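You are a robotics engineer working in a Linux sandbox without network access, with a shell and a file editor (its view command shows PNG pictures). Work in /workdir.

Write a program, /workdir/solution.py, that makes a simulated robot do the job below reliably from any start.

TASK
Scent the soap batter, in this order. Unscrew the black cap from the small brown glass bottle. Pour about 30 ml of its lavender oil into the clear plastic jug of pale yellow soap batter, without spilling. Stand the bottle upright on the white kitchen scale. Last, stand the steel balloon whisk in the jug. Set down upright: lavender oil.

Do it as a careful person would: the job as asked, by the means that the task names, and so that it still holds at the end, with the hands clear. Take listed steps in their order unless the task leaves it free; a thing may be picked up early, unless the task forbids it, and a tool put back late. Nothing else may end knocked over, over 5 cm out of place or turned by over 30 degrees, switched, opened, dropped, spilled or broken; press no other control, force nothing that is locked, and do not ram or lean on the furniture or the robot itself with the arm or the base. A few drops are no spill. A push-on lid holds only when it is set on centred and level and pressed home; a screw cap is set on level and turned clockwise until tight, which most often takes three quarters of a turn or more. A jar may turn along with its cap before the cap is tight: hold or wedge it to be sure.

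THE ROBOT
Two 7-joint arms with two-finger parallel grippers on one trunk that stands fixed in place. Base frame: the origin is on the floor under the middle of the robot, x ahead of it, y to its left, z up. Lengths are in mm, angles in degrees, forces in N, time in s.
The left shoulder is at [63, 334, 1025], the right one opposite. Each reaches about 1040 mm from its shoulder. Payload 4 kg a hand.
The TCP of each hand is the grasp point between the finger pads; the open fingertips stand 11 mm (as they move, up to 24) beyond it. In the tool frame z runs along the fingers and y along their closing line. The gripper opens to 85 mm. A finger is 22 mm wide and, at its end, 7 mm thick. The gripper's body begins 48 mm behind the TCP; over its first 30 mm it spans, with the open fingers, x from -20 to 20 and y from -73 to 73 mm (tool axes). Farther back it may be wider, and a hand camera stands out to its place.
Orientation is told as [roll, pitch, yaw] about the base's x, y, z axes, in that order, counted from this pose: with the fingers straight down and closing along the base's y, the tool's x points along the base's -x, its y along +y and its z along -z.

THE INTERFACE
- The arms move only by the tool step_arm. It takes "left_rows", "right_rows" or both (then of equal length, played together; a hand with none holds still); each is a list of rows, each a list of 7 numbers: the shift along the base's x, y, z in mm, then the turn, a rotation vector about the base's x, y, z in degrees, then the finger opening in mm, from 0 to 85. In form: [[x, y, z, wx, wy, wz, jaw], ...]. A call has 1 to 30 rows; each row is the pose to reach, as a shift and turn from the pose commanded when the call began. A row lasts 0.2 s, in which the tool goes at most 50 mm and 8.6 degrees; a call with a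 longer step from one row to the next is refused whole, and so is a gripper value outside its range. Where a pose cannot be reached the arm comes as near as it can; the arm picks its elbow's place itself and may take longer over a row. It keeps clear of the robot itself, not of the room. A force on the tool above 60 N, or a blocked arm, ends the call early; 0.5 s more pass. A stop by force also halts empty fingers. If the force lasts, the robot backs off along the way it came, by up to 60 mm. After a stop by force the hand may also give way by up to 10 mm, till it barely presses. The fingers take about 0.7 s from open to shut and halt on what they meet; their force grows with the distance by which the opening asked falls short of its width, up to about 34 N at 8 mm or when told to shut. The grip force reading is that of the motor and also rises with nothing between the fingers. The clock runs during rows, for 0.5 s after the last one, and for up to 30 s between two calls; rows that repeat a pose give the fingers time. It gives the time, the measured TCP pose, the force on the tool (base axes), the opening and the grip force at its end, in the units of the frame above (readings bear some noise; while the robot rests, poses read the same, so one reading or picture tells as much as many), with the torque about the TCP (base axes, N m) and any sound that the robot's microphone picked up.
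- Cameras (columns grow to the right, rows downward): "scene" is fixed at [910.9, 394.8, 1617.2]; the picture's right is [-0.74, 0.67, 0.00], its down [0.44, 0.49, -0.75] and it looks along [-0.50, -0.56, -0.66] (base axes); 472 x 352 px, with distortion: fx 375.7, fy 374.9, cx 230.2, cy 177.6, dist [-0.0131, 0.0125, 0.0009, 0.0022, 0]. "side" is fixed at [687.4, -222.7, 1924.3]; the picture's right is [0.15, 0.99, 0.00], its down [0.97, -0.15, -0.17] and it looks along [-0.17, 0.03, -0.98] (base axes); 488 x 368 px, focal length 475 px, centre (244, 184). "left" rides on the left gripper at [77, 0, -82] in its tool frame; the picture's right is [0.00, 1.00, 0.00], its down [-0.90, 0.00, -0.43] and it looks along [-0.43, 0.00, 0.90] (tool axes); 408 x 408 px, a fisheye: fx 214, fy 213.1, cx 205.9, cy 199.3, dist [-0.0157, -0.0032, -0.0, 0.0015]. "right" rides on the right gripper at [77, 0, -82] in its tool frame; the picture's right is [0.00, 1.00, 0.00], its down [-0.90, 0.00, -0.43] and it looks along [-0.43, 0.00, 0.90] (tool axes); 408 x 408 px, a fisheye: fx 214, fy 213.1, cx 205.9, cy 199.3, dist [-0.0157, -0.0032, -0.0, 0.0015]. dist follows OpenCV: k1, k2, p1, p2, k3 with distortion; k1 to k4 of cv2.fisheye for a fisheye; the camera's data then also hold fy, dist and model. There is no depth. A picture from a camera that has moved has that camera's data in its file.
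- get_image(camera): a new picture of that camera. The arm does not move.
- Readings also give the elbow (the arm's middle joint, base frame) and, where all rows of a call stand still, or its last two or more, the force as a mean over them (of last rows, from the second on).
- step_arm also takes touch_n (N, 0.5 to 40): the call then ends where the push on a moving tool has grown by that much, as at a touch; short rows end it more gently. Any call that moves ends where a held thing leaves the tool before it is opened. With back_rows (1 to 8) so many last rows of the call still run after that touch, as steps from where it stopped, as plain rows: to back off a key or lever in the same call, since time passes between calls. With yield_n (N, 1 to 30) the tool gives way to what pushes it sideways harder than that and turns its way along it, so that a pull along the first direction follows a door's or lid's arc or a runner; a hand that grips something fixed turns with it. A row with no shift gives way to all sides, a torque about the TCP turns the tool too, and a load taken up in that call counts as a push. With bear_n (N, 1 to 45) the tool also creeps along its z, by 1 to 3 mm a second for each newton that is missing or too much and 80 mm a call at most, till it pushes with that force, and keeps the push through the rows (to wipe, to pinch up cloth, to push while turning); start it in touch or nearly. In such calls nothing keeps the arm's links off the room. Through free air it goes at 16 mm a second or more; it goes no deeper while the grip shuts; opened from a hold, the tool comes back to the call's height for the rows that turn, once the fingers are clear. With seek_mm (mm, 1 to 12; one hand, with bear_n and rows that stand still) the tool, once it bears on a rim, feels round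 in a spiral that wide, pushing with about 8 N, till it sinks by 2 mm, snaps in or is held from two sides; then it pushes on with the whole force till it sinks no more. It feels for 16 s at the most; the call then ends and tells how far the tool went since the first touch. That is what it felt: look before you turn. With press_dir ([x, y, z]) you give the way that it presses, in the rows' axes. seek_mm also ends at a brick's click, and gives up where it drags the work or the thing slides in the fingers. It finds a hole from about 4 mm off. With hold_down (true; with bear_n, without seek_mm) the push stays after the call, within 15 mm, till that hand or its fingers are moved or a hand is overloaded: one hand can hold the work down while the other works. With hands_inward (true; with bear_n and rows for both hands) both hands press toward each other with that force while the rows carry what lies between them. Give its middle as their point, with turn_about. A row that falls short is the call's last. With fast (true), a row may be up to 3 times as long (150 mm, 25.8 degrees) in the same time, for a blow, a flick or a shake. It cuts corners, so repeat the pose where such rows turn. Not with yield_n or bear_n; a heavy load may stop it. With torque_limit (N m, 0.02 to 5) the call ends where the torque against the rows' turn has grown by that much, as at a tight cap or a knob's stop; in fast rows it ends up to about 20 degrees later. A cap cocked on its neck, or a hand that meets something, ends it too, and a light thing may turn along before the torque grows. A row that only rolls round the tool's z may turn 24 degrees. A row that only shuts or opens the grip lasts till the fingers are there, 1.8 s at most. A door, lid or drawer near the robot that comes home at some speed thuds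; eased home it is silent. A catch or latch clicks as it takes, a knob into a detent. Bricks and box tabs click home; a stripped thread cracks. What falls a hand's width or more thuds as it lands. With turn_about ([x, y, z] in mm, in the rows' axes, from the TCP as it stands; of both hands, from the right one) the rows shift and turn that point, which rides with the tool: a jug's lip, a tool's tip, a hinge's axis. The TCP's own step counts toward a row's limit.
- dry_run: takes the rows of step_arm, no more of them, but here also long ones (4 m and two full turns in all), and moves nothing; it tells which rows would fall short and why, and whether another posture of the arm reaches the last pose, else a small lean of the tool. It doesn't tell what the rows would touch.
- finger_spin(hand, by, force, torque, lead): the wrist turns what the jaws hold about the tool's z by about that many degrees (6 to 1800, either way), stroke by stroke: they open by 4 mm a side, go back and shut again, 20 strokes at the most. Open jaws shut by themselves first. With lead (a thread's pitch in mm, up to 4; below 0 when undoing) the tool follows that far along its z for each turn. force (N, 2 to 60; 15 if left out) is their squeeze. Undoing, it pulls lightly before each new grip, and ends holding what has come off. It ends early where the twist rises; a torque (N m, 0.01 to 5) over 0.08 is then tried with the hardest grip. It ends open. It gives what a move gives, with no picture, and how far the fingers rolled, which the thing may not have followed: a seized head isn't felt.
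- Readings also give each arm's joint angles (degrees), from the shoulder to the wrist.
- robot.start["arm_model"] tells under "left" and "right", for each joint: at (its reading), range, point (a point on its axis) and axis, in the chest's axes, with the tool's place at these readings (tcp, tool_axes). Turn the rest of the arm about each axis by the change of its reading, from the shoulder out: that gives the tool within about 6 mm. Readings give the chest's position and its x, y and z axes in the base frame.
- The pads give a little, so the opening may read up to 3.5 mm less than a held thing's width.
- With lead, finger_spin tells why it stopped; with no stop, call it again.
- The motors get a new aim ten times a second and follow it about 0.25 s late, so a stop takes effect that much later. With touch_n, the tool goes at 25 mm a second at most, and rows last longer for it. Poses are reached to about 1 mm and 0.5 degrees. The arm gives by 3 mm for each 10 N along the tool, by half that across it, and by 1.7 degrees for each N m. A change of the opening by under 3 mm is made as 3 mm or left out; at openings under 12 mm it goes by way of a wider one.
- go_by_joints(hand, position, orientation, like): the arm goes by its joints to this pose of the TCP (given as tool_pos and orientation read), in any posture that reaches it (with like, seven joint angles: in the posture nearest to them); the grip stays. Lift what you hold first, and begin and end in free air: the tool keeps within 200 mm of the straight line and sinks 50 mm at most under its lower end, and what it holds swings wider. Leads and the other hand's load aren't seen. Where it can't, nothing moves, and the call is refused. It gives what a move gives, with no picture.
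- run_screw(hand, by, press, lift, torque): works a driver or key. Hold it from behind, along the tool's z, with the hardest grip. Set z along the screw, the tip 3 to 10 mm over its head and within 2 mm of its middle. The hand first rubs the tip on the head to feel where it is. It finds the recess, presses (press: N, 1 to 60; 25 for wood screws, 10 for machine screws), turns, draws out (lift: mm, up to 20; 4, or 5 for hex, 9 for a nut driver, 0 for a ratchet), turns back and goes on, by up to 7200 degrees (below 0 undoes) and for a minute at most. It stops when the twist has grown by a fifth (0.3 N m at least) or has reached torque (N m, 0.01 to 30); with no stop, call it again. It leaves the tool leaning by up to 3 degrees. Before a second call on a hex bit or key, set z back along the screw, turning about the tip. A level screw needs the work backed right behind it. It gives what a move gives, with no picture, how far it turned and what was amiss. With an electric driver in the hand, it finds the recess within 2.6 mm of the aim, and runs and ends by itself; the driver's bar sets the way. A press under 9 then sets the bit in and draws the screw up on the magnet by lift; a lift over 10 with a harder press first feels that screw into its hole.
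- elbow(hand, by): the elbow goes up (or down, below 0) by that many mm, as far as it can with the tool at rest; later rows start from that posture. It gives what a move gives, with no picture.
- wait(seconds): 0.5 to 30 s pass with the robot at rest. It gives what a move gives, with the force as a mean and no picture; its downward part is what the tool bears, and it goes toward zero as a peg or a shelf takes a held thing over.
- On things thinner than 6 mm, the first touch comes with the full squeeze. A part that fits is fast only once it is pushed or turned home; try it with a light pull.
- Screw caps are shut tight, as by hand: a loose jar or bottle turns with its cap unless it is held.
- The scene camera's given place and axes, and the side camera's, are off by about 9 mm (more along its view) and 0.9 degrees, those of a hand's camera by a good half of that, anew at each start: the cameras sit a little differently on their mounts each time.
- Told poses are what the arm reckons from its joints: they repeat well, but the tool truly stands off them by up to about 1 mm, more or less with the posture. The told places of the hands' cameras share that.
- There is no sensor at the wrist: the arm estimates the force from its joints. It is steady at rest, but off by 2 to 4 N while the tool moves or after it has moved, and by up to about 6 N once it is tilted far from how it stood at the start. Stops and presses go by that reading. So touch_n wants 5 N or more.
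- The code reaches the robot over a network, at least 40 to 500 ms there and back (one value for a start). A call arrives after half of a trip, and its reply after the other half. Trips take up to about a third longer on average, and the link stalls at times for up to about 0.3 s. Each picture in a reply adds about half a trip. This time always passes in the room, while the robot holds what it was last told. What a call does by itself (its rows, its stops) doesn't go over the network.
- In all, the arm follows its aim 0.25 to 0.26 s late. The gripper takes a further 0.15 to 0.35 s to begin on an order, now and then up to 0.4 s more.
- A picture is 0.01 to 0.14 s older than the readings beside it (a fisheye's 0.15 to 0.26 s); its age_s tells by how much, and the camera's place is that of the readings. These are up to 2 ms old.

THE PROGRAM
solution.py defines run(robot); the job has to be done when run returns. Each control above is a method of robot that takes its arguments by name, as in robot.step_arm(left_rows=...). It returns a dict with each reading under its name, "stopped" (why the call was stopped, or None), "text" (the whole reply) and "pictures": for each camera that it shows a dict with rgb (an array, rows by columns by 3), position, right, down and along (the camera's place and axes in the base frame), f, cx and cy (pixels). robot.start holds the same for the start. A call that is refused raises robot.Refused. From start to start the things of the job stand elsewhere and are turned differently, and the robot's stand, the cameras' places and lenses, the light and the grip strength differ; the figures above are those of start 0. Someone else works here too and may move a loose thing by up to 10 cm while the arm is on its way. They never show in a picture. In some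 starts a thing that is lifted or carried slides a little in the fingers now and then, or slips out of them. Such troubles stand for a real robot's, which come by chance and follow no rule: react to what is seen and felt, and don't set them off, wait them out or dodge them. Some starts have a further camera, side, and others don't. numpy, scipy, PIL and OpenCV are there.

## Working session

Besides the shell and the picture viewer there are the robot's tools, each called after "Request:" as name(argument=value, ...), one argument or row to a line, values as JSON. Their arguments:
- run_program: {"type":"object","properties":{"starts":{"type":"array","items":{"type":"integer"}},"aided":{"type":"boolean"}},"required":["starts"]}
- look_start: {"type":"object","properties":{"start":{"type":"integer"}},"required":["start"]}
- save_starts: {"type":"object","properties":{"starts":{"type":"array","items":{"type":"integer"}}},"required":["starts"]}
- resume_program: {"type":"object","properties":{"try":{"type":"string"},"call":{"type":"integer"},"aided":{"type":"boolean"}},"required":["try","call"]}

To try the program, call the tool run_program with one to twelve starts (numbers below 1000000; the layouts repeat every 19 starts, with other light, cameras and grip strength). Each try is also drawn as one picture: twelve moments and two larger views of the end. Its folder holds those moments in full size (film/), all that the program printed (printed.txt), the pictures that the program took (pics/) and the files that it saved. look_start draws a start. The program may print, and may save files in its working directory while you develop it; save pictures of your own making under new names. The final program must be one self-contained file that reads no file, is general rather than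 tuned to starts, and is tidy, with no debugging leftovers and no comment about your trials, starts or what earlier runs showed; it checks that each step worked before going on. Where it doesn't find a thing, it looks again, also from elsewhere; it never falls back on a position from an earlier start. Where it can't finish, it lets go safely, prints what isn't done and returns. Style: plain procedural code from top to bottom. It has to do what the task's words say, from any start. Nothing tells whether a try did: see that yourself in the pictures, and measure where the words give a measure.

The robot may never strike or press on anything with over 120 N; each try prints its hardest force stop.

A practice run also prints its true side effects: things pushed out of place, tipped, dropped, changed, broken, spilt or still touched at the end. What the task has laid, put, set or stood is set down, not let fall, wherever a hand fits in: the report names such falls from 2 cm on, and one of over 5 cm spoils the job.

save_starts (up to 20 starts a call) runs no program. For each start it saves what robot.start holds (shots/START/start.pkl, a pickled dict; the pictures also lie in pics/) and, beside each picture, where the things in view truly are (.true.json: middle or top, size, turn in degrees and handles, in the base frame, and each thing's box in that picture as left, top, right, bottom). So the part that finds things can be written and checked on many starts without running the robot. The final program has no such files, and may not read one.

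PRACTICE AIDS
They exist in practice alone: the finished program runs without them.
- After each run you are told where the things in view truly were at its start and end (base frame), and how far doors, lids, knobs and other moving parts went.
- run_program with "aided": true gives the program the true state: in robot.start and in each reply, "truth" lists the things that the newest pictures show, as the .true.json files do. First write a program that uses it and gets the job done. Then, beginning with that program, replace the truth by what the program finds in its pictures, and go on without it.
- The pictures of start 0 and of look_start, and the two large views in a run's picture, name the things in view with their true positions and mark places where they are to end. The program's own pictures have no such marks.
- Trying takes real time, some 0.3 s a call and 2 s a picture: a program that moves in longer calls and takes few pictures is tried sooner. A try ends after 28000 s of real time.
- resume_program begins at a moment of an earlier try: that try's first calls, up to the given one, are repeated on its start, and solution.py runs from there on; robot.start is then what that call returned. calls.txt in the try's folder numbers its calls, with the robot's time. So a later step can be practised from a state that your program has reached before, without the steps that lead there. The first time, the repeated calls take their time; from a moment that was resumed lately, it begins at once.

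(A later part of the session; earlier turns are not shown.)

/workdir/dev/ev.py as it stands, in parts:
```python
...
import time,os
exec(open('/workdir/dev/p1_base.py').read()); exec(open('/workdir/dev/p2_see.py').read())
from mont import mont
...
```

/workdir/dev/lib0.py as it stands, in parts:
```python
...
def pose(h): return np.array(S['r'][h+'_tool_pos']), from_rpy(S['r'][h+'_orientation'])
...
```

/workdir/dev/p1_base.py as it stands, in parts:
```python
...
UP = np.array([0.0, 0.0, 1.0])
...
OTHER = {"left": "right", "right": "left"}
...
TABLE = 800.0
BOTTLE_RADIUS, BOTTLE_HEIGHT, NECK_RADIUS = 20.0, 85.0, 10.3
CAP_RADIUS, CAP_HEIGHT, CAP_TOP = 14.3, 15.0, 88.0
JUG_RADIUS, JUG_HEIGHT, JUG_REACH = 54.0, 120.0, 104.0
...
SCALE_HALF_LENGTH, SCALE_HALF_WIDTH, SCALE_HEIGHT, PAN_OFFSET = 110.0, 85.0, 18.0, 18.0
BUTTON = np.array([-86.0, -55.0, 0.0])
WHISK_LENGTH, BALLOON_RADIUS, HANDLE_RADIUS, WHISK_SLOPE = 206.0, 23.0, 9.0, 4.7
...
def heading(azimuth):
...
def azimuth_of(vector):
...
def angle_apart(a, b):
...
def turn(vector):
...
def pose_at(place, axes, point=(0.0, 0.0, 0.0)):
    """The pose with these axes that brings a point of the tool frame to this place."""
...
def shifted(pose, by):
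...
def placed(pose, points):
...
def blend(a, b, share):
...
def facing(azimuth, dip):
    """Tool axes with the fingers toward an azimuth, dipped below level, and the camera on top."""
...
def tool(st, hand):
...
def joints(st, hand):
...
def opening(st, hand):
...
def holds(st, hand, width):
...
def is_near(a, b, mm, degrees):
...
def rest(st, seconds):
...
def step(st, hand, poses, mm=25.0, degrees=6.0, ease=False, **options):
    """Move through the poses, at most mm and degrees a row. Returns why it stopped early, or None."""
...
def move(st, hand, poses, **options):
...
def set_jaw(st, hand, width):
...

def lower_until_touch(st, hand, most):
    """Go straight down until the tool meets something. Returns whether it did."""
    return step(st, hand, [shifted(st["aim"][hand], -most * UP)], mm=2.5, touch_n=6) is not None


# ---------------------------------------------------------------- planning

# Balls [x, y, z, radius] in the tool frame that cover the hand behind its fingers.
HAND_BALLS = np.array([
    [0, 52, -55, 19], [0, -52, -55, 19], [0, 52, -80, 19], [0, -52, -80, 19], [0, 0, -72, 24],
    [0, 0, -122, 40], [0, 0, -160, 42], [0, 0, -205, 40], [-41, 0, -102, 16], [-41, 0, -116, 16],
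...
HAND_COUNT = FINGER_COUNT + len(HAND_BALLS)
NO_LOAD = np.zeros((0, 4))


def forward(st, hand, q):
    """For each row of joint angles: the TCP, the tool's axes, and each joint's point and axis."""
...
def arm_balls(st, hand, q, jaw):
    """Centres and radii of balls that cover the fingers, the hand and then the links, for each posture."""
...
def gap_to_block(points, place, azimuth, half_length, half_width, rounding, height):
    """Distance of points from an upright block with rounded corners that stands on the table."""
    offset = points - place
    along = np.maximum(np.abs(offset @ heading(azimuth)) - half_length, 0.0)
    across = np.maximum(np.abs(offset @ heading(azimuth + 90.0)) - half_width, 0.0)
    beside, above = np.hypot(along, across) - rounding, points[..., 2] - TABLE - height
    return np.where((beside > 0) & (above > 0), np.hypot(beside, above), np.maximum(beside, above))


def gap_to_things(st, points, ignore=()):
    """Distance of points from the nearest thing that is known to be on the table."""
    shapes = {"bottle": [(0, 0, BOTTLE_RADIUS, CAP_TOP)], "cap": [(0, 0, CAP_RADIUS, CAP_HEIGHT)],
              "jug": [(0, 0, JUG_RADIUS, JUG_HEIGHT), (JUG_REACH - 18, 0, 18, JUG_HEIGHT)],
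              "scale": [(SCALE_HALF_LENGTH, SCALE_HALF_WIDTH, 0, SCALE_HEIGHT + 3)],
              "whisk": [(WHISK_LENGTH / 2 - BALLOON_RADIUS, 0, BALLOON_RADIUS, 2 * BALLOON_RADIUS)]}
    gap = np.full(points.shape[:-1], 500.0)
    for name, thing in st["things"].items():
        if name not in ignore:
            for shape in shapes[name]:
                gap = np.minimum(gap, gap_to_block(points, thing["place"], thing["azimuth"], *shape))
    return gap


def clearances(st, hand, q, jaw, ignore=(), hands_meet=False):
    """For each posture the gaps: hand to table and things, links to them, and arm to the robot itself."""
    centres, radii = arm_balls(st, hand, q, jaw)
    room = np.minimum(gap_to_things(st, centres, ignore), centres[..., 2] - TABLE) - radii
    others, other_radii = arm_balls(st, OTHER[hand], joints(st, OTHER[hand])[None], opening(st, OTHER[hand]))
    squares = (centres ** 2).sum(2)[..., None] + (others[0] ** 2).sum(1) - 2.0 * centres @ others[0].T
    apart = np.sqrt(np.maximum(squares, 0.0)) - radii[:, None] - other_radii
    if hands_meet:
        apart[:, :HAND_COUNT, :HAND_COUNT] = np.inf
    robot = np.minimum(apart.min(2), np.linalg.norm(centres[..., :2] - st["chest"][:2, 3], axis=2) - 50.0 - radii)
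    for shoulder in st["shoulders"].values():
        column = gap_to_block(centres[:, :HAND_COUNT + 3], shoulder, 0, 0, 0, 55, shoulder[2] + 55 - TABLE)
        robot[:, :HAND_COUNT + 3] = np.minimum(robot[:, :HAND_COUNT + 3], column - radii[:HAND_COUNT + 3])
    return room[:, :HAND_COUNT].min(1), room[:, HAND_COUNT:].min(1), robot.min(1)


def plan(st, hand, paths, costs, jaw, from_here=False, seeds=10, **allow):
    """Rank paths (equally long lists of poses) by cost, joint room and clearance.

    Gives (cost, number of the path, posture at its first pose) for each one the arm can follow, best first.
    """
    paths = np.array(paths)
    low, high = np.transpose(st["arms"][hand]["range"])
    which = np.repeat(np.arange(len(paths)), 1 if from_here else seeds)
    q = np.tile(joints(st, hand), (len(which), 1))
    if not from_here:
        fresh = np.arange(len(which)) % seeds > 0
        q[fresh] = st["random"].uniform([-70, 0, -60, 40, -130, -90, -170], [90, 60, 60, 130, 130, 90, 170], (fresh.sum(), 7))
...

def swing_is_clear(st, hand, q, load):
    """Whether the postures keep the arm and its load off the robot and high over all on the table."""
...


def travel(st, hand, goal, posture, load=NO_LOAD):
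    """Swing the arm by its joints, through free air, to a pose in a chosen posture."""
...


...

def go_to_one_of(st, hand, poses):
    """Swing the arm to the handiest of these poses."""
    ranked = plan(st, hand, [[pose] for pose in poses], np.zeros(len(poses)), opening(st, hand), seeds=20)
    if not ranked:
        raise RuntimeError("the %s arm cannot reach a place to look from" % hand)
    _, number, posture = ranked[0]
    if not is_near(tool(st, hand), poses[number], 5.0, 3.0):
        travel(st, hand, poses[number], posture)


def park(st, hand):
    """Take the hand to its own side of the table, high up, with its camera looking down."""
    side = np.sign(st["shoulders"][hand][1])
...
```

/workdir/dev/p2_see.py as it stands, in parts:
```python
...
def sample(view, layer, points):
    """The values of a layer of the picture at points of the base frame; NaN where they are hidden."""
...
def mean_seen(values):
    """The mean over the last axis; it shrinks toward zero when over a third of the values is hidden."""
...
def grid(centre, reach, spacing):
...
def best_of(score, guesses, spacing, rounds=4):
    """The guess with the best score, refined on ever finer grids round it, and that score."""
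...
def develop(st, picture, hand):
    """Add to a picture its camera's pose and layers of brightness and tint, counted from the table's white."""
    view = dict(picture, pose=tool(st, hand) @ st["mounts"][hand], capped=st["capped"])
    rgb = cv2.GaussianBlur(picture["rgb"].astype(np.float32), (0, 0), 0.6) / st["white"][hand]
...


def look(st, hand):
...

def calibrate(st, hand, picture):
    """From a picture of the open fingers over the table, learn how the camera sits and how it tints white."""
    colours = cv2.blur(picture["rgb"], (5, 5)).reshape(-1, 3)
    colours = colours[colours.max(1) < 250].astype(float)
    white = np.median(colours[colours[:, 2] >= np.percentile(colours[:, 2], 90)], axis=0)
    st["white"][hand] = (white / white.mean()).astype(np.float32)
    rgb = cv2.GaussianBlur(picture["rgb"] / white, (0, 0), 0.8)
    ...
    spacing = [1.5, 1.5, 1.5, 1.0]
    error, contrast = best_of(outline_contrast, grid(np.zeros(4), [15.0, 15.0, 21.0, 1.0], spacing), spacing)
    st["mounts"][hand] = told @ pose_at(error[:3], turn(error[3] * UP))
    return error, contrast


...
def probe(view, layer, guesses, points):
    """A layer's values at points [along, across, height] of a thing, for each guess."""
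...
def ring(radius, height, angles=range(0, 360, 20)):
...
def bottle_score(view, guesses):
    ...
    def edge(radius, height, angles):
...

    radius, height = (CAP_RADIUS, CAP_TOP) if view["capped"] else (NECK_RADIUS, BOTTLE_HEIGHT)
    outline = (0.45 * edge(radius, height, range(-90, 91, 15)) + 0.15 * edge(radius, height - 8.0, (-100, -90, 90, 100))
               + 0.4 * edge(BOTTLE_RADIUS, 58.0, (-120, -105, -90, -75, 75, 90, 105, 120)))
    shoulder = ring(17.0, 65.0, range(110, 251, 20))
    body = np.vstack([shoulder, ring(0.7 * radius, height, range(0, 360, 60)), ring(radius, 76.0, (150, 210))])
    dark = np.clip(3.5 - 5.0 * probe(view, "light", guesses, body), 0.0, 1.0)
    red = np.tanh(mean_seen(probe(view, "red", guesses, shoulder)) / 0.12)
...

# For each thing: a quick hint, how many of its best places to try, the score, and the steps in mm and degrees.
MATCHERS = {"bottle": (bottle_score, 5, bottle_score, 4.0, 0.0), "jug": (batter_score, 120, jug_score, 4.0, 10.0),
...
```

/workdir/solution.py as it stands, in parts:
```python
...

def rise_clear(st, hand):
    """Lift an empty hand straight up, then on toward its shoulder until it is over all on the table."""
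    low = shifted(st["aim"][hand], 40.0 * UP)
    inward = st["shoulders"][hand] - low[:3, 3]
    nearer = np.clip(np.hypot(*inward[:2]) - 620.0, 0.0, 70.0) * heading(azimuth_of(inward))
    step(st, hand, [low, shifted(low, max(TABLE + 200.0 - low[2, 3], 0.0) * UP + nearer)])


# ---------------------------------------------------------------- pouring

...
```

```bash
cd /workdir/dev; cp p1_base.py old_p1.py; cp p2_see.py old_p2.py; cp p3_job.py old_p3.py; python - <<'E'
s=open('p1_base.py').read()
def rep(a,b):
    global s
    assert s.count(a)==1,(a,s.count(a)); s=s.replace(a,b)
rep('''def lower_until_touch(st, hand, most):
    """Go straight down until the tool meets something. Returns whether it did."""
    return step(st, hand, [shifted(st["aim"][hand], -most * UP)], mm=2.5, touch_n=6) is not None
''','''def lower_until_touch(st, hand, most):
    """Go straight down until the tool is stopped twice at the same height. Returns whether it was."""
    lowest = shifted(st["aim"][hand], -most * UP)
    touches = [np.inf]
    while len(touches) < 8 and step(st, hand, [lowest], mm=2.5, touch_n=6):
        touches.append(tool(st, hand)[2, 3])
        if touches[-2] - touches[-1] < 1.5:
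            return True
    return False
''')
rep('''    beside, above = np.hypot(along, across) - rounding, points[..., 2] - TABLE - height
''','''    beside, above = np.hypot(along, across) - rounding, offset[..., 2] - height
''')
rep('an upright block with rounded corners that stands on the table.','an upright block with rounded corners.')
rep('''def gap_to_things(st, points, ignore=()):''','''def gap_to_clutter(points):
    """Distance of points from the far left corner of the table, which is kept out of: tall things stand there."""
    return gap_to_block(points, [1000.0, 360.0, TABLE], 0.0, 300.0, 300.0, 0.0, 225.0)


def gap_to_things(st, points, ignore=()):''')
rep('gap = np.full(points.shape[:-1], 500.0)','gap = gap_to_clutter(points)')
rep('shoulder, 0, 0, 0, 55, shoulder[2] + 55 - TABLE)','shoulder, 0.0, 0.0, 0.0, 55.0, 55.0)')
rep('from_here=False, seeds=10','posture=None, seeds=10')
rep('''    Gives (cost,''','''    The arm begins them in the given posture, or else in any.
    Gives (cost,''')
rep('''    which = np.repeat(np.arange(len(paths)), 1 if from_here else seeds)
    q = np.tile(joints(st, hand), (len(which), 1))
    if not from_here:
''','''    which = np.repeat(np.arange(len(paths)), seeds if posture is None else 1)
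    q = np.tile(joints(st, hand) if posture is None else posture, (len(which), 1))
    if posture is None:
''')
rep('''    paths = np.array(paths)
''','''    if not len(paths):
        return []
    paths = np.array(paths)
''')
i=s.index('def swing_is_clear'); j=s.index('def travel')
s=s[:i]+'''def swing_is_clear(st, hand, q):
    """Whether the postures keep the arm off the robot and high over all that is on the table."""
    centres, radii = arm_balls(st, hand, q, opening(st, hand))
    height = (np.minimum(centres[..., 2] - TABLE - st["tallest"], gap_to_clutter(centres)) - radii).min(1) - 25.0
    robot_gap = clearances(st, hand, q, opening(st, hand))[2] - 50.0
    ahead = forward(st, hand, q)[0][:, 0] - 230.0
    return all(gap.min() >= min(0.0, gap[0] - 3.0, gap[-1] - 3.0) for gap in (height, robot_gap, ahead))


'''+s[j:]
rep('goal, posture, load=NO_LOAD)','goal, posture)'); rep('NO_LOAD = np.zeros((0, 4))\n','')
s=s.replace(', load)',')')
i=s.index('def go_to_one_of'); j=s.index('def park')
s=s[:i]+'''def go_to_one_of(st, hand, poses):
    """Swing the arm to the handiest of these poses."""
    if any(is_near(tool(st, hand), pose, 5.0, 3.0) for pose in poses):
        return
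    ranked = plan(st, hand, [[pose] for pose in poses], np.zeros(len(poses)), opening(st, hand), seeds=20)
    if not ranked:
        raise RuntimeError("the %s arm cannot reach a place to look from" % hand)
    _, number, posture = ranked[0]
    travel(st, hand, poses[number], posture)


'''+s[j:]
s+='''def rise_clear(st, hand):
    """Lift an empty hand straight up, then on toward its shoulder until it is over all that is on the table."""
    low = shifted(st["aim"][hand], 40.0 * UP)
    inward = st["shoulders"][hand] - low[:3, 3]
    nearer = np.clip(np.hypot(*inward[:2]) - 620.0, 0.0, 70.0) * heading(azimuth_of(inward))
    step(st, hand, [low, shifted(low, max(TABLE + st["tallest"] + 80.0 - low[2, 3], 0.0) * UP + nearer)])


'''
open('p1_base.py','w').write(s)

s=open('p2_see.py').read()
rep(', capped=st["capped"])',')')
rep('''    radius, height = (CAP_RADIUS, CAP_TOP) if view["capped"] else (NECK_RADIUS, BOTTLE_HEIGHT)
    outline = (0.45 * edge(radius, height, range(-90, 91, 15)) + 0.15 * edge(radius, height - 8.0, (-100, -90, 90, 100))
               + 0.4 * edge(BOTTLE_RADIUS, 58.0, (-120, -105, -90, -75, 75, 90, 105, 120)))
    shoulder = ring(17.0, 65.0, range(110, 251, 20))
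    body = np.vstack([shoulder, ring(0.7 * radius, height, range(0, 360, 60)), ring(radius, 76.0, (150, 210))])
''','''    top = np.maximum(*[0.45 * edge(radius, height, range(-90, 91, 15)) + 0.15 * edge(radius, height - 8.0, (-100, -90, 90, 100))
                       for radius, height in ((CAP_RADIUS, CAP_TOP), (NECK_RADIUS, BOTTLE_HEIGHT))])
    outline = top + 0.4 * edge(BOTTLE_RADIUS, 58.0, (-120, -105, -90, -75, 75, 90, 105, 120))
    shoulder = ring(17.0, 65.0, range(110, 251, 20))
    body = np.vstack([shoulder, ring(8.0, BOTTLE_HEIGHT, range(0, 360, 60)), ring(NECK_RADIUS, 76.0, (150, 210))])
''')
rep('''def calibrate(st, hand, picture):
    """From a picture of the open fingers over the table, learn how the camera sits and how it tints white."""
''','''def calibrate(st, hand, picture):
    """Learn from a picture of the open fingers over the table how the camera sits and how it tints white.

    Returns whether the fingers stood out well enough.
    """
''')
rep('''    error, contrast = best_of(outline_contrast,''','''    error, match = best_of(outline_contrast,''')
rep('    return error, contrast\n','    return match > 0.22\n')
i=s.index('# For each thing: a quick')
s=s[:i]+'''def standing_whisk_score(view, jug):
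    """How well a dark handle shows anywhere round the jug's rim, rising from its floor."""
    ways = np.array([facing(azimuth, lean)[:, 0] for azimuth in range(0, 360, 4) for lean in range(16, 40, 2)])[:, None]
    points = jug["place"] + BALLOON_RADIUS * UP + np.arange(115.0, 176.0, 10.0)[:, None] * ways
    sides = np.cross(points - view["pose"][:3, 3], ways)
    sides /= np.linalg.norm(sides, axis=2, keepdims=True)
    darker = np.minimum(*[1.0 - sample(view, "light", points + 5.0 * side) / sample(view, "light", points + 17.0 * side)
                          for side in (sides, -sides)])
    return mean_seen(np.tanh(3.0 * darker)).max()


# ---------------------------------------------------------------- finding things

# For each thing: a quick hint, how many of its best places to try, the score, and the steps in mm and degrees.
MATCHERS = {"bottle": (bottle_score, 5, bottle_score, 4.0, 0.0), "jug": (batter_score, 120, jug_score, 4.0, 10.0),
            "scale": (button_score, 100, scale_score, 4.0, 4.0), "whisk": (thin_steel_score, 400, whisk_score, 6.0, 6.0)}
SURE_MATCH = {"bottle": 0.45, "jug": 0.3, "scale": 0.52, "whisk": 0.42}
TABLE_MIDDLE, TABLE_REACH = np.array([600.0, -100.0, TABLE]), 520.0


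def best_match(st, view, name, near, reach, ruled_out=()):
    """Where within reach of a place, and at its height, a picture looks most like a thing; and the score there."""
    hint, keep, score, spacing, turning = MATCHERS[name]
    view = dict(view, pose=shifted(view["pose"], (TABLE - near[2]) * UP))
    mark = BUTTON if name == "scale" else np.zeros(3)
    reach += np.linalg.norm(mark)
    spacing = min(spacing, reach / 12.0)
    places = grid([near[0], near[1], 0.0], [reach, reach, 0.0], [spacing, spacing, 1.0])
    free = np.isfinite(probe(view, "light", places, ring(0.0, 50.0, [0]))[:, 0]) & (places[:, 0] > 230.0)
    if name == "whisk":  # the dark edge of another thing looks much like it
        free &= gap_to_things(st, places + TABLE * UP, ignore=("whisk", "cap")) > 22.0
    for place in ruled_out:
        free &= np.linalg.norm(places[:, :2] - place[:2], axis=1) > 40.0 + np.linalg.norm(mark)
    if not free.any():
        return None, 0.0
    hints = np.concatenate([hint(view, part) for part in np.array_split(places[free], free.sum() // 3000 + 1)])
    turns = np.arange(0.0, 360.0, turning or 360.0)[:, None] * UP
    guesses = (places[free][np.argsort(-hints)[:keep], None] + turns).reshape(-1, 3)
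    (x, y, azimuth), match = best_of(lambda part: score(view, part), guesses, [spacing, spacing, turning])
    return {"place": np.array([x, y, near[2]]) - turn(azimuth * UP) @ mark, "azimuth": azimuth}, match


def viewpoint(st, hand, place, azimuth, distance, height):
    """The tool's pose that has its camera look toward an azimuth at a place, from a distance and a height."""
    dip = np.degrees(np.arctan2(height, distance)) - 15.0
    return pose_at(place - distance * heading(azimuth) + height * UP, facing(azimuth, dip), st["mounts"][hand][:3, 3])


def look_closely(st, hand, name, place):
    """Look down on a place, anew from elsewhere if need be, and note the thing there. Returns whether it is."""
    for _ in range(3):
        ahead = azimuth_of(place - st["shoulders"][hand])
        poses = [viewpoint(st, hand, place, ahead + swerve, distance, 300.0)
                 for swerve in range(-60, 61, 30) for distance in (55.0, 140.0)]
        poses = [pose for pose in poses if not is_near(tool(st, hand), pose, 50.0, 45.0)]
        ranked = plan(st, hand, [[pose] for pose in poses], np.zeros(len(poses)), 85.0, seeds=20)
        if not ranked:
            return False
        travel(st, hand, poses[ranked[0][1]], ranked[0][2])
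        thing, match = best_match(st, look(st, hand), name, place, 140.0)
        if match > SURE_MATCH[name]:
            if np.linalg.norm(thing["place"] - place) < 45.0:
                st["things"][name] = thing
                return True
            place = thing["place"]
    return False


def find(st, hand, name):
    """Look for a thing where it was last seen, and else over the whole table from one lookout after another."""
    if st["jaw"][OTHER[hand]] > 0:
        park(st, OTHER[hand])
    if st["jaw"][hand] < 85.0:
        set_jaw(st, hand, 85.0)
    if name in st["things"] and look_closely(st, hand, name, st["things"][name]["place"]):
        return
    side, ruled_out = np.sign(st["shoulders"][hand][1]), []
    for x, y in ((400.0, 230.0), (420.0, 0.0), (620.0, 200.0), (400.0, 460.0)):
        go_to_one_of(st, hand, [pose_at([x, TABLE_MIDDLE[1] + side * y, TABLE + 350.0], facing(0.0, 62.0))])
        thing, match = best_match(st, look(st, hand), name, TABLE_MIDDLE, TABLE_REACH, ruled_out)
        if match > 0.6 * SURE_MATCH[name]:
            if look_closely(st, hand, name, thing["place"]):
                return
            ruled_out.append(thing["place"])
    raise RuntimeError("the %s was not found" % name)


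def see_again(st, hand, name, leeway):
    """The place and azimuth of a thing in a new picture; it has to be near where it was."""
    place = st["things"][name]["place"]
    thing, match = best_match(st, look(st, hand), name, place, leeway + 12.0)
    if match < 0.7 * SURE_MATCH[name] or np.linalg.norm(thing["place"] - place) > leeway:
        raise RuntimeError("the %s is not seen where it was" % name)
    return thing


def is_in_place(st, hand, name):
    """Have the free hand look from its side at the thing under the other hand; a new place is noted."""
    place = st["things"][name]["place"]
    across = -90.0 * np.sign(st["shoulders"][hand][1])
    go_to_one_of(st, hand, [viewpoint(st, hand, place, across + swerve, distance, 380.0)
                            for swerve in (-25.0, 0.0, 25.0) for distance in (270.0, 340.0)])
    thing = see_again(st, hand, name, 130.0)
    if np.linalg.norm(thing["place"] - place) < 14.0:
        return True
    st["things"][name] = thing
    return False


def unevenness(view, points):
    """About 0 where the picture shows one bare surface at all these points, and up to 1 where it does not."""
    return np.fmin(np.ptp(sample(view, "light", points)) + np.ptp(sample(view, "brown", points)), 1.0)


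def survey(st):
    """Get to know both hand cameras, then find the things that the arms must keep clear of."""
    for hand in OTHER:
        side = np.sign(st["shoulders"][hand][1])
        set_jaw(st, hand, 85.0)
        for x, y in ((560.0, 210.0), (600.0, 150.0), (520.0, 270.0)):
            go_to_one_of(st, hand, [pose_at([x, side * y, TABLE + 250.0], facing(0.0, 60.0))])
            if calibrate(st, hand, st["robot"].get_image(camera=hand)["pictures"][hand]):
                break
    find(st, "left", "scale")
    find(st, "right", "jug")
    find(st, "right", "whisk")


'''
open('p2_see.py','w').write(s)
E
cat > p3_job.py <<'E'
# ---------------------------------------------------------------- the bottle

GRIP_DIP, GRIP_HEIGHT = 25.0, 40.0
# The held bottle in the left tool's frame.
BOTTLE_AXIS = facing(0.0, GRIP_DIP).T @ UP
BOTTLE_FOOT = np.array([0.0, 0.0, 6.0]) - GRIP_HEIGHT * BOTTLE_AXIS
BOTTLE_MOUTH = BOTTLE_FOOT + BOTTLE_HEIGHT * BOTTLE_AXIS
LEFT_AZIMUTHS = np.arange(-150.0, 41.0, 10.0)


def bottle_pose(foot, azimuth):
    """The left tool's pose when it holds the bottle upright with its foot at this place."""
    return pose_at(foot, facing(azimuth, GRIP_DIP), BOTTLE_FOOT)


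def lifted(pose):
    """The left tool's pose with the upright bottle raised over the jug's rim."""
    return shifted(pose, (TABLE + JUG_HEIGHT + 28.0 - placed(pose, BOTTLE_FOOT)[2]) * UP)


def approach(grip):
    """Poses over, before and at a grip from the side."""
    before = shifted(grip, -65.0 * grip[:3, 2])
    return [shifted(before, 120.0 * UP), before, shifted(grip, -30.0 * grip[:3, 2]), grip]


def check_bottle_held(st):
    if not holds(st, "left", 2 * BOTTLE_RADIUS):
        raise RuntimeError("the bottle is not firmly in the hand")


def grip_bottle(st):
    """Take the bottle round its body with the left hand, looking again at each stage of the way."""
    if holds(st, "left", 2 * BOTTLE_RADIUS):
        return
    find(st, "left", "bottle")
    toward_jug = azimuth_of(st["things"]["jug"]["place"] - st["shoulders"]["left"])
    paths = [approach(bottle_pose(st["things"]["bottle"]["place"], azimuth)) for azimuth in LEFT_AZIMUTHS]
    ranked = plan(st, "left", paths, 0.1 * angle_apart(LEFT_AZIMUTHS, toward_jug), 70.0, seeds=24, ignore=("bottle",))
    if not ranked:
        raise RuntimeError("the bottle cannot be reached")
    _, number, posture = ranked[0]
    set_jaw(st, "left", 70.0)
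    travel(st, "left", paths[number][0], posture)
    for stage, leeway in ((1, 20.0), (3, 12.0), (3, 8.0)):
        st["things"]["bottle"] = see_again(st, "left", "bottle", leeway)
        move(st, "left", [approach(bottle_pose(st["things"]["bottle"]["place"], LEFT_AZIMUTHS[number]))[stage]], mm=18.0)
    set_jaw(st, "left", 46.0)
    set_jaw(st, "left", 0.0)
    check_bottle_held(st)


def carry_bottle(st, paths, costs, jaw):
    """Lift the bottle and carry it upright to the head of the handiest path. Returns that path's number."""
    high = lifted(st["aim"]["left"])
    routes = [[blend(high, path[0], share) for share in (0.0, 0.25, 0.5, 0.75)] + path for path in paths]
    ranked = plan(st, "left", routes, costs, jaw, joints(st, "left"), ignore=("bottle",))
    if not ranked:
        raise RuntimeError("the bottle cannot be carried to where it has to go")
    number = ranked[0][1]
    move(st, "left", [high], mm=15.0, ease=True)
    check_bottle_held(st)
    st["trail"]["left"] += [high, paths[number][0]]
    move(st, "left", [paths[number][0]], degrees=4.0, ease=True)
    check_bottle_held(st)
    return number


def bring_bottle_over(st, spots, costs):
    """Carry the bottle to a little over the handiest of these spots."""
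    downs = [bottle_pose(spot, azimuth) for spot in spots for azimuth in LEFT_AZIMUTHS]
    paths = [[lifted(down)] + approach(down)[::-1] for down in downs]
    number = carry_bottle(st, paths, np.add.outer(costs, 0.1 * angle_apart(LEFT_AZIMUTHS, -80.0)).ravel(), 70.0)
    move(st, "left", [shifted(downs[number], 25.0 * UP)], ease=True)


def set_bottle_down(st):
    foot = placed(st["aim"]["left"], BOTTLE_FOOT) - 25.0 * UP
    if not lower_until_touch(st, "left", 36.0):
        raise RuntimeError("the bottle met nothing to stand on")
    check_bottle_held(st)
    st["things"]["bottle"] = {"place": foot, "azimuth": 0.0}
    st["trail"]["left"] = []


# ---------------------------------------------------------------- the cap

CAP_POINT = np.array([0.0, 0.0, 8.0])
CAP_STROKE, CAP_LEAD = 60.0, 3.5


def cap_pose(st, twist, rise):
    """The right tool's pose on the cap of the held bottle, with its camera away from the left hand."""
    left = tool(st, "left")
    top = placed(np.linalg.inv(left), st["things"]["bottle"]["place"] + (CAP_TOP + rise) * UP)
    midway = placed(left, top * [1.0, 0.0, 1.0])  # the fingers have centred the bottle between them
    return pose_at(midway, facing(azimuth_of(left[:3, 2]) + twist, 90.0), CAP_POINT)


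def way_to_cap(st):
    over = cap_pose(st, 0.0, 35.0)
    aside = 30.0 * heading(azimuth_of(st["shoulders"]["right"] - over[:3, 3])) + 30.0 * over[:3, 0]
    return [shifted(over, 75.0 * UP + aside), over, cap_pose(st, -CAP_STROKE / 2, 0.0), cap_pose(st, CAP_STROKE / 2, 0.0)]


def move_bottle_to_free_spot(st):
    """Stand the bottle, still held, where both hands have room."""
    go_to_one_of(st, "right", [pose_at([400.0, y, TABLE + 350.0], facing(0.0, 62.0)) for y in (-250.0, -400.0)])
    view = look(st, "right")
    park(st, "right")
    spots = grid([480.0, -120.0, TABLE], [100.0, 150.0, 0.0], [50.0, 50.0, 1.0])
    spots = spots[gap_to_things(st, spots) > 70.0]
    bring_bottle_over(st, spots, [60.0 * unevenness(view, grid(spot, [30.0, 30.0, 0.0], [5.0, 5.0, 1.0])) for spot in spots])
    set_bottle_down(st)


def reach_cap(st):
    for _ in range(3):
        st["things"]["bottle"] = see_again(st, "left", "bottle", 10.0)
        path = way_to_cap(st)
        ranked = plan(st, "right", [path], [0.0], 30.0, seeds=60, ignore=("bottle",), hands_meet=True)
        if ranked:
            set_jaw(st, "right", 46.0)
            travel(st, "right", path[0], ranked[0][2])
            return move(st, "right", [path[1]], mm=20.0)
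        move_bottle_to_free_spot(st)
    raise RuntimeError("the cap cannot be reached")


def turn_cap_off(st):
    """Turn the cap in short strokes, which keep the hands apart, until a light pull lifts it."""
    for stroke in range(18):
        rise = min(stroke * CAP_STROKE / 360.0, 1.0) * CAP_LEAD
        move(st, "right", [cap_pose(st, -CAP_STROKE / 2, rise)], mm=10.0, degrees=8.0)
        set_jaw(st, "right", 0.0)
        if holds(st, "right", 2 * NECK_RADIUS):  # the bare neck: the cap is off already
            return set_jaw(st, "right", 40.0)
        if not holds(st, "right", 2 * CAP_RADIUS):
            raise RuntimeError("the fingers did not close on the cap")
        turned = cap_pose(st, CAP_STROKE / 2, rise + CAP_STROKE / 360.0 * CAP_LEAD)
        move(st, "right", [turned], degrees=8.0)
        if (stroke + 1) * CAP_STROKE >= 360.0:
            if not step(st, "right", [shifted(turned, 9.0 * UP)], mm=2.0, touch_n=8) and holds(st, "right", 2 * CAP_RADIUS):
                move(st, "right", [shifted(turned, 22.0 * UP)], mm=8.0)
                if holds(st, "right", 2 * CAP_RADIUS):
                    return check_bottle_held(st)
                raise RuntimeError("the fingers slid off the cap")
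            move(st, "right", [turned], mm=3.0)
        set_jaw(st, "right", 40.0)
    raise RuntimeError("the cap did not come off")


def put_cap_down(st):
    """Set the cap on a bare spot of the table near the bottle."""
    view, start, bottle = look(st, "right"), st["aim"]["right"], st["things"]["bottle"]["place"]
    ahead = azimuth_of(start[:3, 0])
    spots, paths, costs = [], [], []
    for swerve, distance, twist in itertools.product(range(-105, 106, 15), (90.0, 120.0, 160.0, 210.0), (-45.0, 0.0, 45.0)):
        spot = bottle + distance * heading(ahead + swerve)
        down = pose_at(spot + CAP_HEIGHT * UP, facing(ahead + twist, 90.0), CAP_POINT)
        if spot[0] > 320.0:
            spots.append(spot)
            paths.append([shifted(down, share * (start[2, 3] - down[2, 3]) * UP) for share in (1.0, 0.5, 0.0)])
            costs.append(0.05 * distance + 0.05 * abs(twist) + 0.4 * max(80.0 - gap_to_things(st, spot), 0.0)
                         + 100.0 * unevenness(view, grid(spot, [30.0, 30.0, 0.0], [5.0, 5.0, 1.0])))
    ranked = plan(st, "right", paths, costs, 45.0, joints(st, "right"))
    if not ranked:
        raise RuntimeError("there is no free spot for the cap")
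    over, _, down = paths[ranked[0][1]]
    move(st, "right", [over, shifted(down, 16.0 * UP)], mm=20.0)
    lower_until_touch(st, "right", 22.0)
    set_jaw(st, "right", 45.0)
    st["things"]["cap"] = {"place": spots[ranked[0][1]], "azimuth": 0.0}
    rise_clear(st, "right")


def unscrew_cap(st):
    grip_bottle(st)
    reach_cap(st)
    turn_cap_off(st)
    move(st, "right", way_to_cap(st)[1::-1], mm=15.0)
    if st["jaw"]["right"] == 0:
        put_cap_down(st)


# ---------------------------------------------------------------- pouring

POUR_ML = 30.0
ML_PER_DEGREE = 1.68  # what a bottle of this size gives for each further degree once the oil runs
FIRST_TILT, LAST_TILT, TILT_STEP = 48.0, 104.0, 2.0
LIP_HEIGHT = JUG_HEIGHT + 66.0


def pour_pose(jug, azimuth, side, tilt):
    """The left tool's pose with the bottle tilted toward one finger and its lip over the batter.

    Tilted that way, the bottle keeps its slope even if it pivots between the pads.
    """
    way = heading(azimuth + side * 84.0)
    upright = facing(azimuth, GRIP_DIP)
    lip = BOTTLE_MOUTH + NECK_RADIUS * upright.T @ way
    height = LIP_HEIGHT + 47.0 * max(1.0 - (tilt / 64.0) ** 2, 0.0)
    return pose_at(jug - 8.0 * way - 6.0 * heading(azimuth) + height * UP, turn(tilt * np.cross(UP, way)) @ upright, lip)


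def oil_falls(st):
    """From -1 for no to 1 for yes: whether something flickers under the bottle's mouth between two pictures."""
    views = [look(st, "left"), look(st, "left")]
    shades = [cv2.GaussianBlur(np.log(view["rgb"].mean(2) + 20.0), (0, 0), 1.0) for view in views]
    change = shades[0] - shades[1]
    change = np.abs(change - cv2.GaussianBlur(change, (0, 0), 6.0))
    edges = np.minimum(*[cv2.morphologyEx(shade, cv2.MORPH_GRADIENT, np.ones((3, 3))) for shade in shades])
    grain = np.median(change[np.isfinite(views[0]["light"])])
    view = dict(views[0], flicker=change / (grain + 0.05 * edges))
    under_mouth = grid(placed(tool(st, "left"), BOTTLE_MOUTH) - 62.0 * UP, [15.0, 15.0, 38.0], [1.5, 1.5, 1.0])
    return float(np.clip(np.log2(np.nanmax(sample(view, "flicker", under_mouth)) / 30.0), -1.0, 1.0))


def poured_ml(st):
    """The oil is taken to run since the step from which on the pictures speak most for it."""
    return np.cumsum([0.0] + st["flow"][::-1]).argmax() * TILT_STEP * ML_PER_DEGREE


def pour_oil(st):
    """Tilt the bottle over the jug step by step, and measure the oil by the tilt added since it began to run."""
    grip_bottle(st)
    find(st, "right", "jug")
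    ways = list(itertools.product(LEFT_AZIMUTHS, (1.0, -1.0)))
    for _ in range(3):
        park(st, "right")
        jug = st["things"]["jug"]["place"]
        paths = [[pour_pose(jug, *way, tilt) for tilt in np.linspace(0.0, LAST_TILT, 7)] for way in ways]
        way = ways[carry_bottle(st, paths, np.zeros(len(ways)), 40.0)]
        tilt = FIRST_TILT
        move(st, "left", [pour_pose(jug, *way, less) for less in np.linspace(0.0, tilt, 7)], degrees=4.0)
        try:
            if not is_in_place(st, "right", "jug"):
                continue
            while poured_ml(st) < POUR_ML:
                tilt += TILT_STEP
                if tilt > LAST_TILT:
                    raise RuntimeError("too little oil was seen to run")
                move(st, "left", [pour_pose(jug, *way, tilt)], degrees=1.0)
                check_bottle_held(st)
                if tilt > FIRST_TILT + TILT_STEP * len(st["flow"]):
                    st["flow"].append(oil_falls(st))
            return rest(st, 4.0)
        finally:
            step(st, "left", [pour_pose(jug, *way, less) for less in np.linspace(tilt, 0.0, 13)[1:]], degrees=4.0)
    raise RuntimeError("the jug does not stay in its place")


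def stand_bottle_on_scale(st):
    if not holds(st, "left", 2 * BOTTLE_RADIUS):
        find(st, "left", "scale")
        grip_bottle(st)
    for _ in range(3):
        park(st, "right")
        scale = st["things"]["scale"]
        pan = scale["place"] + PAN_OFFSET * heading(scale["azimuth"]) + SCALE_HEIGHT * UP
        bring_bottle_over(st, [pan], [0.0])
        if is_in_place(st, "right", "scale"):
            break
    else:
        raise RuntimeError("the scale does not stay in its place")
    set_bottle_down(st)
    set_jaw(st, "left", 44.0)
    set_jaw(st, "left", 70.0)
    move(st, "left", approach(st["aim"]["left"])[1::-1], mm=15.0)
    find(st, "left", "bottle")
    if np.linalg.norm(st["things"]["bottle"]["place"] - pan) > 50.0:
        raise RuntimeError("the bottle does not stand on the scale")


# ---------------------------------------------------------------- the whisk

WHISK_JAW, WHISK_LEAN = 34.0, 26.0


def whisk_frame(whisk):
    """Pose of the lying whisk: the origin in the middle of its balloon, x toward the handle, z down."""
    axes = facing(whisk["azimuth"] + 180.0, 90.0 + WHISK_SLOPE)
    return pose_at(whisk["place"] + (WHISK_LENGTH / 2 - BALLOON_RADIUS) * heading(whisk["azimuth"]) + BALLOON_RADIUS * UP, axes)


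def whisk_grip(whisk, along, pitch, roll):
    """A grip on the handle with the fingertips just over the table, and its bite: how far they pass the axis."""
    frame = whisk_frame(whisk)
    axes = frame[:3, :3] @ turn([roll, 0.0, 0.0]) @ turn([0.0, -pitch, 0.0])
    point = placed(frame, [along, 0.0, 0.0])
    corners = np.array([[x, y, 0.0] for x in (-11.0, 11.0) for y in (-WHISK_JAW / 2 - 7.0, WHISK_JAW / 2 + 7.0)])
    bite = (point[2] + (corners @ axes[2]).min() - TABLE - 1.5) / -axes[2, 2] + 1.0
    return pose_at(point, axes, [0.0, 0.0, 23.5 - bite]), bite


def descent(st, grip):
    """Poses over, before and at a grip from above."""
    before = shifted(grip, -45.0 * grip[:3, 2])
    inward = heading(azimuth_of(st["shoulders"]["right"] - grip[:3, 3]))
    return [shifted(before, (TABLE + 200.0 - before[2, 3]) * UP + 30.0 * inward), before, grip]


def rank_whisk_grips(st, alongs, pitches, least_bite):
    """(cost, style, posture) of each grip of these styles that the right arm can make, best first."""
    whisk = st["things"]["whisk"]
    styles = itertools.product(alongs, pitches, (-27.0, -20.0, -12.0, -6.0, 0.0, 6.0, 12.0, 20.0, 27.0))
    styles = [style for style in styles if whisk_grip(whisk, *style)[1] > least_bite]
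    grips = [whisk_grip(whisk, *style) for style in styles]
    ranked = plan(st, "right", [descent(st, grip) for grip, _ in grips], [-6.0 * bite for _, bite in grips],
                  WHISK_JAW, ignore=("whisk",))
    return [(cost, styles[number], posture) for cost, number, posture in ranked]


def check_whisk_held(st):
    if not holds(st, "right", 2 * HANDLE_RADIUS):
        raise RuntimeError("the whisk is not firmly in the hand")


def grip_whisk(st, style, posture):
    """Take the whisk by its handle with the right hand, looking again at each stage of the way."""
    travel(st, "right", descent(st, whisk_grip(st["things"]["whisk"], *style)[0])[0], posture)
    st["things"]["whisk"] = see_again(st, "right", "whisk", 20.0)
    move(st, "right", [descent(st, whisk_grip(st["things"]["whisk"], *style)[0])[1]])
    st["things"]["whisk"] = see_again(st, "right", "whisk", 12.0)
    set_jaw(st, "right", WHISK_JAW)
    move(st, "right", descent(st, whisk_grip(st["things"]["whisk"], *style)[0])[1:], mm=10.0)
    set_jaw(st, "right", 0.0)
    check_whisk_held(st)


def lay_whisk_nearer(st):
    """Take a whisk that lies too far off for a firm grip by the fingertips, and lay it down nearer."""
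    whisk, view = st["things"]["whisk"], look(st, "right")
    inward = st["shoulders"]["right"] - placed(whisk_frame(whisk), [140.0, 0.0, 0.0])
    outline = whisk["place"] + np.linspace(-0.5, 0.5, 21)[:, None] * WHISK_LENGTH * heading(whisk["azimuth"])
    shifts, costs = [], []
    for swerve, distance in itertools.product(range(-90, 91, 15), (40.0, 70.0, 100.0, 140.0, 180.0, 220.0)):
        shift = distance * heading(azimuth_of(inward) + swerve)
        gap = min(gap_to_things(st, outline + share * shift, ignore=("whisk",)).min() for share in (0.3, 0.65, 1.0))
        uncovered = (outline + shift)[gap_to_things(st, outline + shift) > 15.0]
        if gap > 30.0 and len(uncovered):
            shifts.append(shift)
            costs.append(0.4 * max(np.hypot(*(inward - shift)[:2]) - 660.0, 0.0) + 0.02 * distance
                         + 0.5 * max(80.0 - gap, 0.0) + 20.0 * unevenness(view, uncovered))
    for _, style, posture in rank_whisk_grips(st, (112.0,), range(-35, 46, 10), 2.0):
        grip = whisk_grip(whisk, *style)[0]
        ranked = plan(st, "right", [[grip, shifted(grip, shift)] for shift in shifts], costs, WHISK_JAW, posture, ignore=("whisk",))
        if ranked:
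            break
    else:
        raise RuntimeError("the whisk cannot be reached")
    shift = shifts[ranked[0][1]]
    grip_whisk(st, style, posture)
    grip = st["aim"]["right"]
    move(st, "right", [shifted(grip, 10.0 * UP), shifted(grip, shift + 10.0 * UP), shifted(grip, shift + UP)], mm=12.0, ease=True)
    st["things"]["whisk"] = dict(whisk, place=whisk["place"] + shift)
    set_jaw(st, "right", WHISK_JAW)
    move(st, "right", descent(st, st["aim"]["right"])[1::-1], mm=20.0)


def ways_into_jug(st, grip, start):
    """Paths that carry the whisk so gripped to the jug and stand it on the rim away from the spout; and their costs.

    Each ends with the poses over the jug, in it, and drawn back.
    """
    jug = st["things"]["jug"]
    on_whisk = np.linalg.inv(whisk_frame(st["things"]["whisk"])) @ grip
    begin = start @ np.linalg.inv(on_whisk)
    unroll = np.degrees(np.arctan2(on_whisk[1, 2], on_whisk[2, 2]))
    paths, costs = [], []
    for off_handle, spin in itertools.product(range(-100, 101, 25), range(-90, 91, 30)):
        lean = jug["azimuth"] + off_handle
        axes = facing(lean, WHISK_LEAN) @ turn([spin + unroll, 0.0, 0.0])
        stands = pose_at(jug["place"] - 7.0 * heading(lean) + (BALLOON_RADIUS + 4.0) * UP, axes)
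        down = stands @ on_whisk
        short = (azimuth_of(axes[:, 1]) - azimuth_of(begin[:3, 1]) + 180.0) % 360.0 - 180.0
        for yaw in (short, short - np.copysign(360.0, short)):
            unturned = pose_at(stands[:3, 3] + (JUG_HEIGHT + 30.0) * UP, turn(-yaw * UP) @ axes)
            frames = [(blend(begin, unturned, share), turn(share * yaw * UP)) for share in np.linspace(0.0, 1.0, 11)]
            carry = [pose_at(frame[:3, 3], swing @ frame[:3, :3]) @ on_whisk for frame, swing in frames]
            paths.append(carry + [down, shifted(down, 25.0 * UP - 70.0 * down[:3, 2])])
            costs.append(0.08 * abs(off_handle) + 0.1 * abs(spin))
    return paths, costs


def choose_whisk_grip(st):
    """The style and posture of the best firm grip from which the whisk can be stood in the jug, or None."""
    choices = []
    for cost, style, posture in rank_whisk_grips(st, (138.0, 150.0), range(-20, 31, 10), 6.5)[:8]:
        grip = whisk_grip(st["things"]["whisk"], *style)[0]
        ranked = plan(st, "right", *ways_into_jug(st, grip, descent(st, grip)[0]), WHISK_JAW, posture, ignore=("whisk",))
        if ranked:
            choices.append((cost + ranked[0][0], style, posture))
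    return min(choices, key=lambda choice: choice[0])[1:] if choices else None


def stand_whisk_in_jug(st):
    find(st, "right", "jug")
    for _ in range(3):
        find(st, "right", "whisk")
        choice = choose_whisk_grip(st)
        if choice:
            break
        lay_whisk_nearer(st)
    else:
        raise RuntimeError("the whisk cannot be gripped firmly")
    grip_whisk(st, *choice)
    grip = st["aim"]["right"]
    move(st, "right", descent(st, grip)[1::-1], mm=15.0)
    for _ in range(3):
        check_whisk_held(st)
        paths, costs = ways_into_jug(st, grip, st["aim"]["right"])
        ranked = plan(st, "right", paths, costs, WHISK_JAW, joints(st, "right"), ignore=("whisk",))
        if not ranked:
            raise RuntimeError("the jug cannot be reached with the whisk")
        *carry, down, away = paths[ranked[0][1]]
        st["trail"]["right"] += carry
        move(st, "right", carry)
        if is_in_place(st, "left", "jug"):
            break
        park(st, "left")
    else:
        raise RuntimeError("the jug does not stay in its place")
    move(st, "right", [shifted(down, 30.0 * UP)], mm=15.0)
    st["trail"]["right"] = []
    lower_until_touch(st, "right", 42.0)
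    set_jaw(st, "right", 26.0)
    set_jaw(st, "right", 60.0)
    st["tallest"] = WHISK_LENGTH
    move(st, "right", [away], mm=12.0)
    stands = any(standing_whisk_score(look(st, hand), st["things"]["jug"]) > 0.4 for hand in ("right", "left"))
    rise_clear(st, "right")
    if not stands:
        raise RuntimeError("the whisk is not seen standing in the jug")


# ---------------------------------------------------------------- the job

def let_go(st, hand):
    """Take what the hand holds back along its trail, set it down, and draw the open hand clear."""
    st["aim"][hand] = tool(st, hand)
    trail = st["trail"][hand]
    if st["jaw"][hand] == 0 and opening(st, hand) > 5.0:
        if trail:
            here = np.argmin([np.linalg.norm(pose[:3, 3] - st["aim"][hand][:3, 3]) for pose in trail])
            step(st, hand, trail[here::-1], degrees=4.0)
        lower_until_touch(st, hand, st["aim"][hand][2, 3] - TABLE)
    st["trail"][hand] = []
    set_jaw(st, hand, max(st["jaw"][hand], {"left": 70.0, "right": 46.0}[hand]))
    if st["aim"][hand][2, 3] < TABLE + st["tallest"] + 50.0:
        step(st, hand, [shifted(st["aim"][hand], -65.0 * st["aim"][hand][:3, 2])], mm=12.0)
        rise_clear(st, hand)


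def new_state(robot):
    start = robot.start
    st = {"robot": robot, "now": dict(start), "arms": start["arm_model"], "random": np.random.default_rng(0),
          "chest": pose_at(start["chest position"], np.transpose(start["chest axes"])),
          "things": {}, "tallest": JUG_HEIGHT, "mounts": {}, "white": {}, "flow": []}
    st["aim"] = {hand: tool(st, hand) for hand in OTHER}
    st["jaw"] = {hand: 85.0 for hand in OTHER}
    st["trail"] = {hand: [] for hand in OTHER}
    st["shoulders"] = {hand: placed(st["chest"], st["arms"][hand]["point"][1]) for hand in OTHER}
    return st


def run(robot):
    st = new_state(robot)
    steps = [("find the things", survey), ("unscrew the cap", unscrew_cap), ("pour the oil", pour_oil),
             ("stand the bottle on the scale", stand_bottle_on_scale), ("stand the whisk in the jug", stand_whisk_in_jug)]
    for number, (name, action) in enumerate(steps):
        for _ in range(5):
            try:
                action(st)
                break
            except (RuntimeError, robot.Refused) as trouble:
                print("Trouble in '%s': %s" % (name, trouble))
                let_go(st, "right")
                let_go(st, "left")
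        else:
            print("Not done:", "; ".join(name for name, _ in steps[number:]))
            return
    print("Done, with about %.0f ml of oil poured." % poured_ml(st))


E
cat e7.py | head -50; ls /workdir/shots/3 /workdir/shots/3/pics; cat truth.py
```

```text
def run(robot):
    init(robot); log=[]
    def lg(h,tag): log.append((h,tag,np.array(S['r'][h+'_joint angles']),*pose(h),S['r']['time']))
    w=tr('large balloon whisk'); c=np.array(w['centre']); y=np.radians(w['yaw']); u=np.array([np.cos(y),np.sin(y),0])
    J=tr('plastic funnel jug'); jy=np.radians(J['yaw']); j=np.array(J['centre'])+5*np.array([np.cos(jy),np.sin(jy),0])
    goto('left',[550,150,1050],side_R(-40,25)); lg('left','j')
    m=model(robot.start,'left'); q=ik(m,np.array([550,150,1050.]),side_R(-40,25),[20,20,0,120,0,-40,0])[0][0]; gbj('left',[550,150,1050],side_R(-40,25),q); lg('left','j')
    rs=np.random.RandomState(0)
    for k in range(24):
        p,R=pose('left'); 
        if k%2: move('left',np.array([550,150,1070])+rs.uniform(-50,50,3),R)
        else: move('left',p,rv(rs.uniform(-15,15,3))@side_R(-40,25))
        lg('left','s')
    move("left",[550,250,1150]); g=c-60*u; R=from_rpy([0,0,w['yaw']])
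    goto('right',[g[0],g[1],930],R); pic('right','w'); lg('right','j')
    move('right',[g[0],g[1],860],R,jaw=45); pic('right','w'); lg('right','s')
    move('right',[g[0],g[1],827],R,v=10); move('right',jaw=0); show('right'); pic('right','w'); lg('right','s')
    p0,R0=pose('right'); ax=R0.T@(u*np.cos(.087)+[0,0,.087]); tip=R0.T@(c-p0)+ax*103; print('tip',tip,ax)
    move('right',[g[0],g[1],950],R,v=20); pic('right','w'); lg('right','s'); print(tr('large balloon whisk',S['r']))
    def at(az,lean,z,off):
        R=side_R(az,lean+5); return np.array([j[0],j[1],z])+side_R(az,0)[:,2]*off-R@(tip-23*ax),R
    m=model(robot.start,'right')
    for az in []: print(az,best_path(m,[at(az,10,1000,0),at(az,10,830,0),at(az,30,830,0)],np.array(S['r']['right_joint angles'])))
    travel('right',*at(90,10,1000,0)); pic('right','w'); print(tr('large balloon whisk',S['r'])); lg('right','j')
    move('right',*at(90,10,850,0),v=20); lg('right','s'); show('right'); pic('right','w')
    move('right',*at(90,10,815,0),touch_n=6); show('right'); pic('scene'); print(tr('large balloon whisk',S['r'])); print(pose('right')[0]+pose('right')[1]@tip)
    move('right',pose('right')[0]+[0,0,1]);move('right',jaw=40);  pic('right','w'); print(tr('large balloon whisk',S['r']))
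    p,R=pose('right'); move('right',p-80*R[:,2],v=15); pic('right','w'); print(tr('large balloon whisk',S['r']))
    robot.wait(seconds=5); pic('scene'); print(tr('large balloon whisk',S['r']))
    dump(); pickle.dump(log,open('log.pkl','wb'))

def travel(h,p,R):
    m=model(S['robot'].start,h); q0=np.array(S['r'][h+'_joint angles']); q,e=best_q(m,p,R,q0)
    rs=np.random.RandomState(0); lo,hi=np.array(m['range']).T; t=np.linspace(0,1,12)[:,None]
    for k in range(1000):
        v=np.clip((q+q0)/2+rs.normal(0,k*0.2,7),lo+5,hi-5); Q=np.vstack([q0+(v-q0)*t,v+(q-v)*t]); P,Rs,pts,_=fk(m,Q)
        if P[2:,2].min()>960 and (P-160*Rs[:,:,0])[2:,2].min()>950 and P[:,0].min()>250: break
    print(k,q0,v,q,P[::3].round())
    for i in (5,11,17,23): gbj(h,P[i],Rs[i],Q[i]); show(h); print(Q[i].round())
    move(h,p,R)
/workdir/shots/3:
pics
start.pkl

/workdir/shots/3/pics:
000_left.json
000_left.png
000_left.true.json
000_right.json
000_right.png
000_right.true.json
000_scene.json
000_scene.png
000_scene.true.json
000_side.json
000_side.png
000_side.true.json
import json,glob,pickle
def truth(s):
    T={}
    for f in sorted(glob.glob(f'/workdir/shots/{s}/pics/*.true.json')):
        for t in json.load(open(f))['things']:
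            T.setdefault(t['name'],dict(t,cams=[]))['cams'].append(f.split('_')[-1].split('.')[0])
    return T
def start(s): return pickle.load(open(f'/workdir/shots/{s}/start.pkl','rb'))
```

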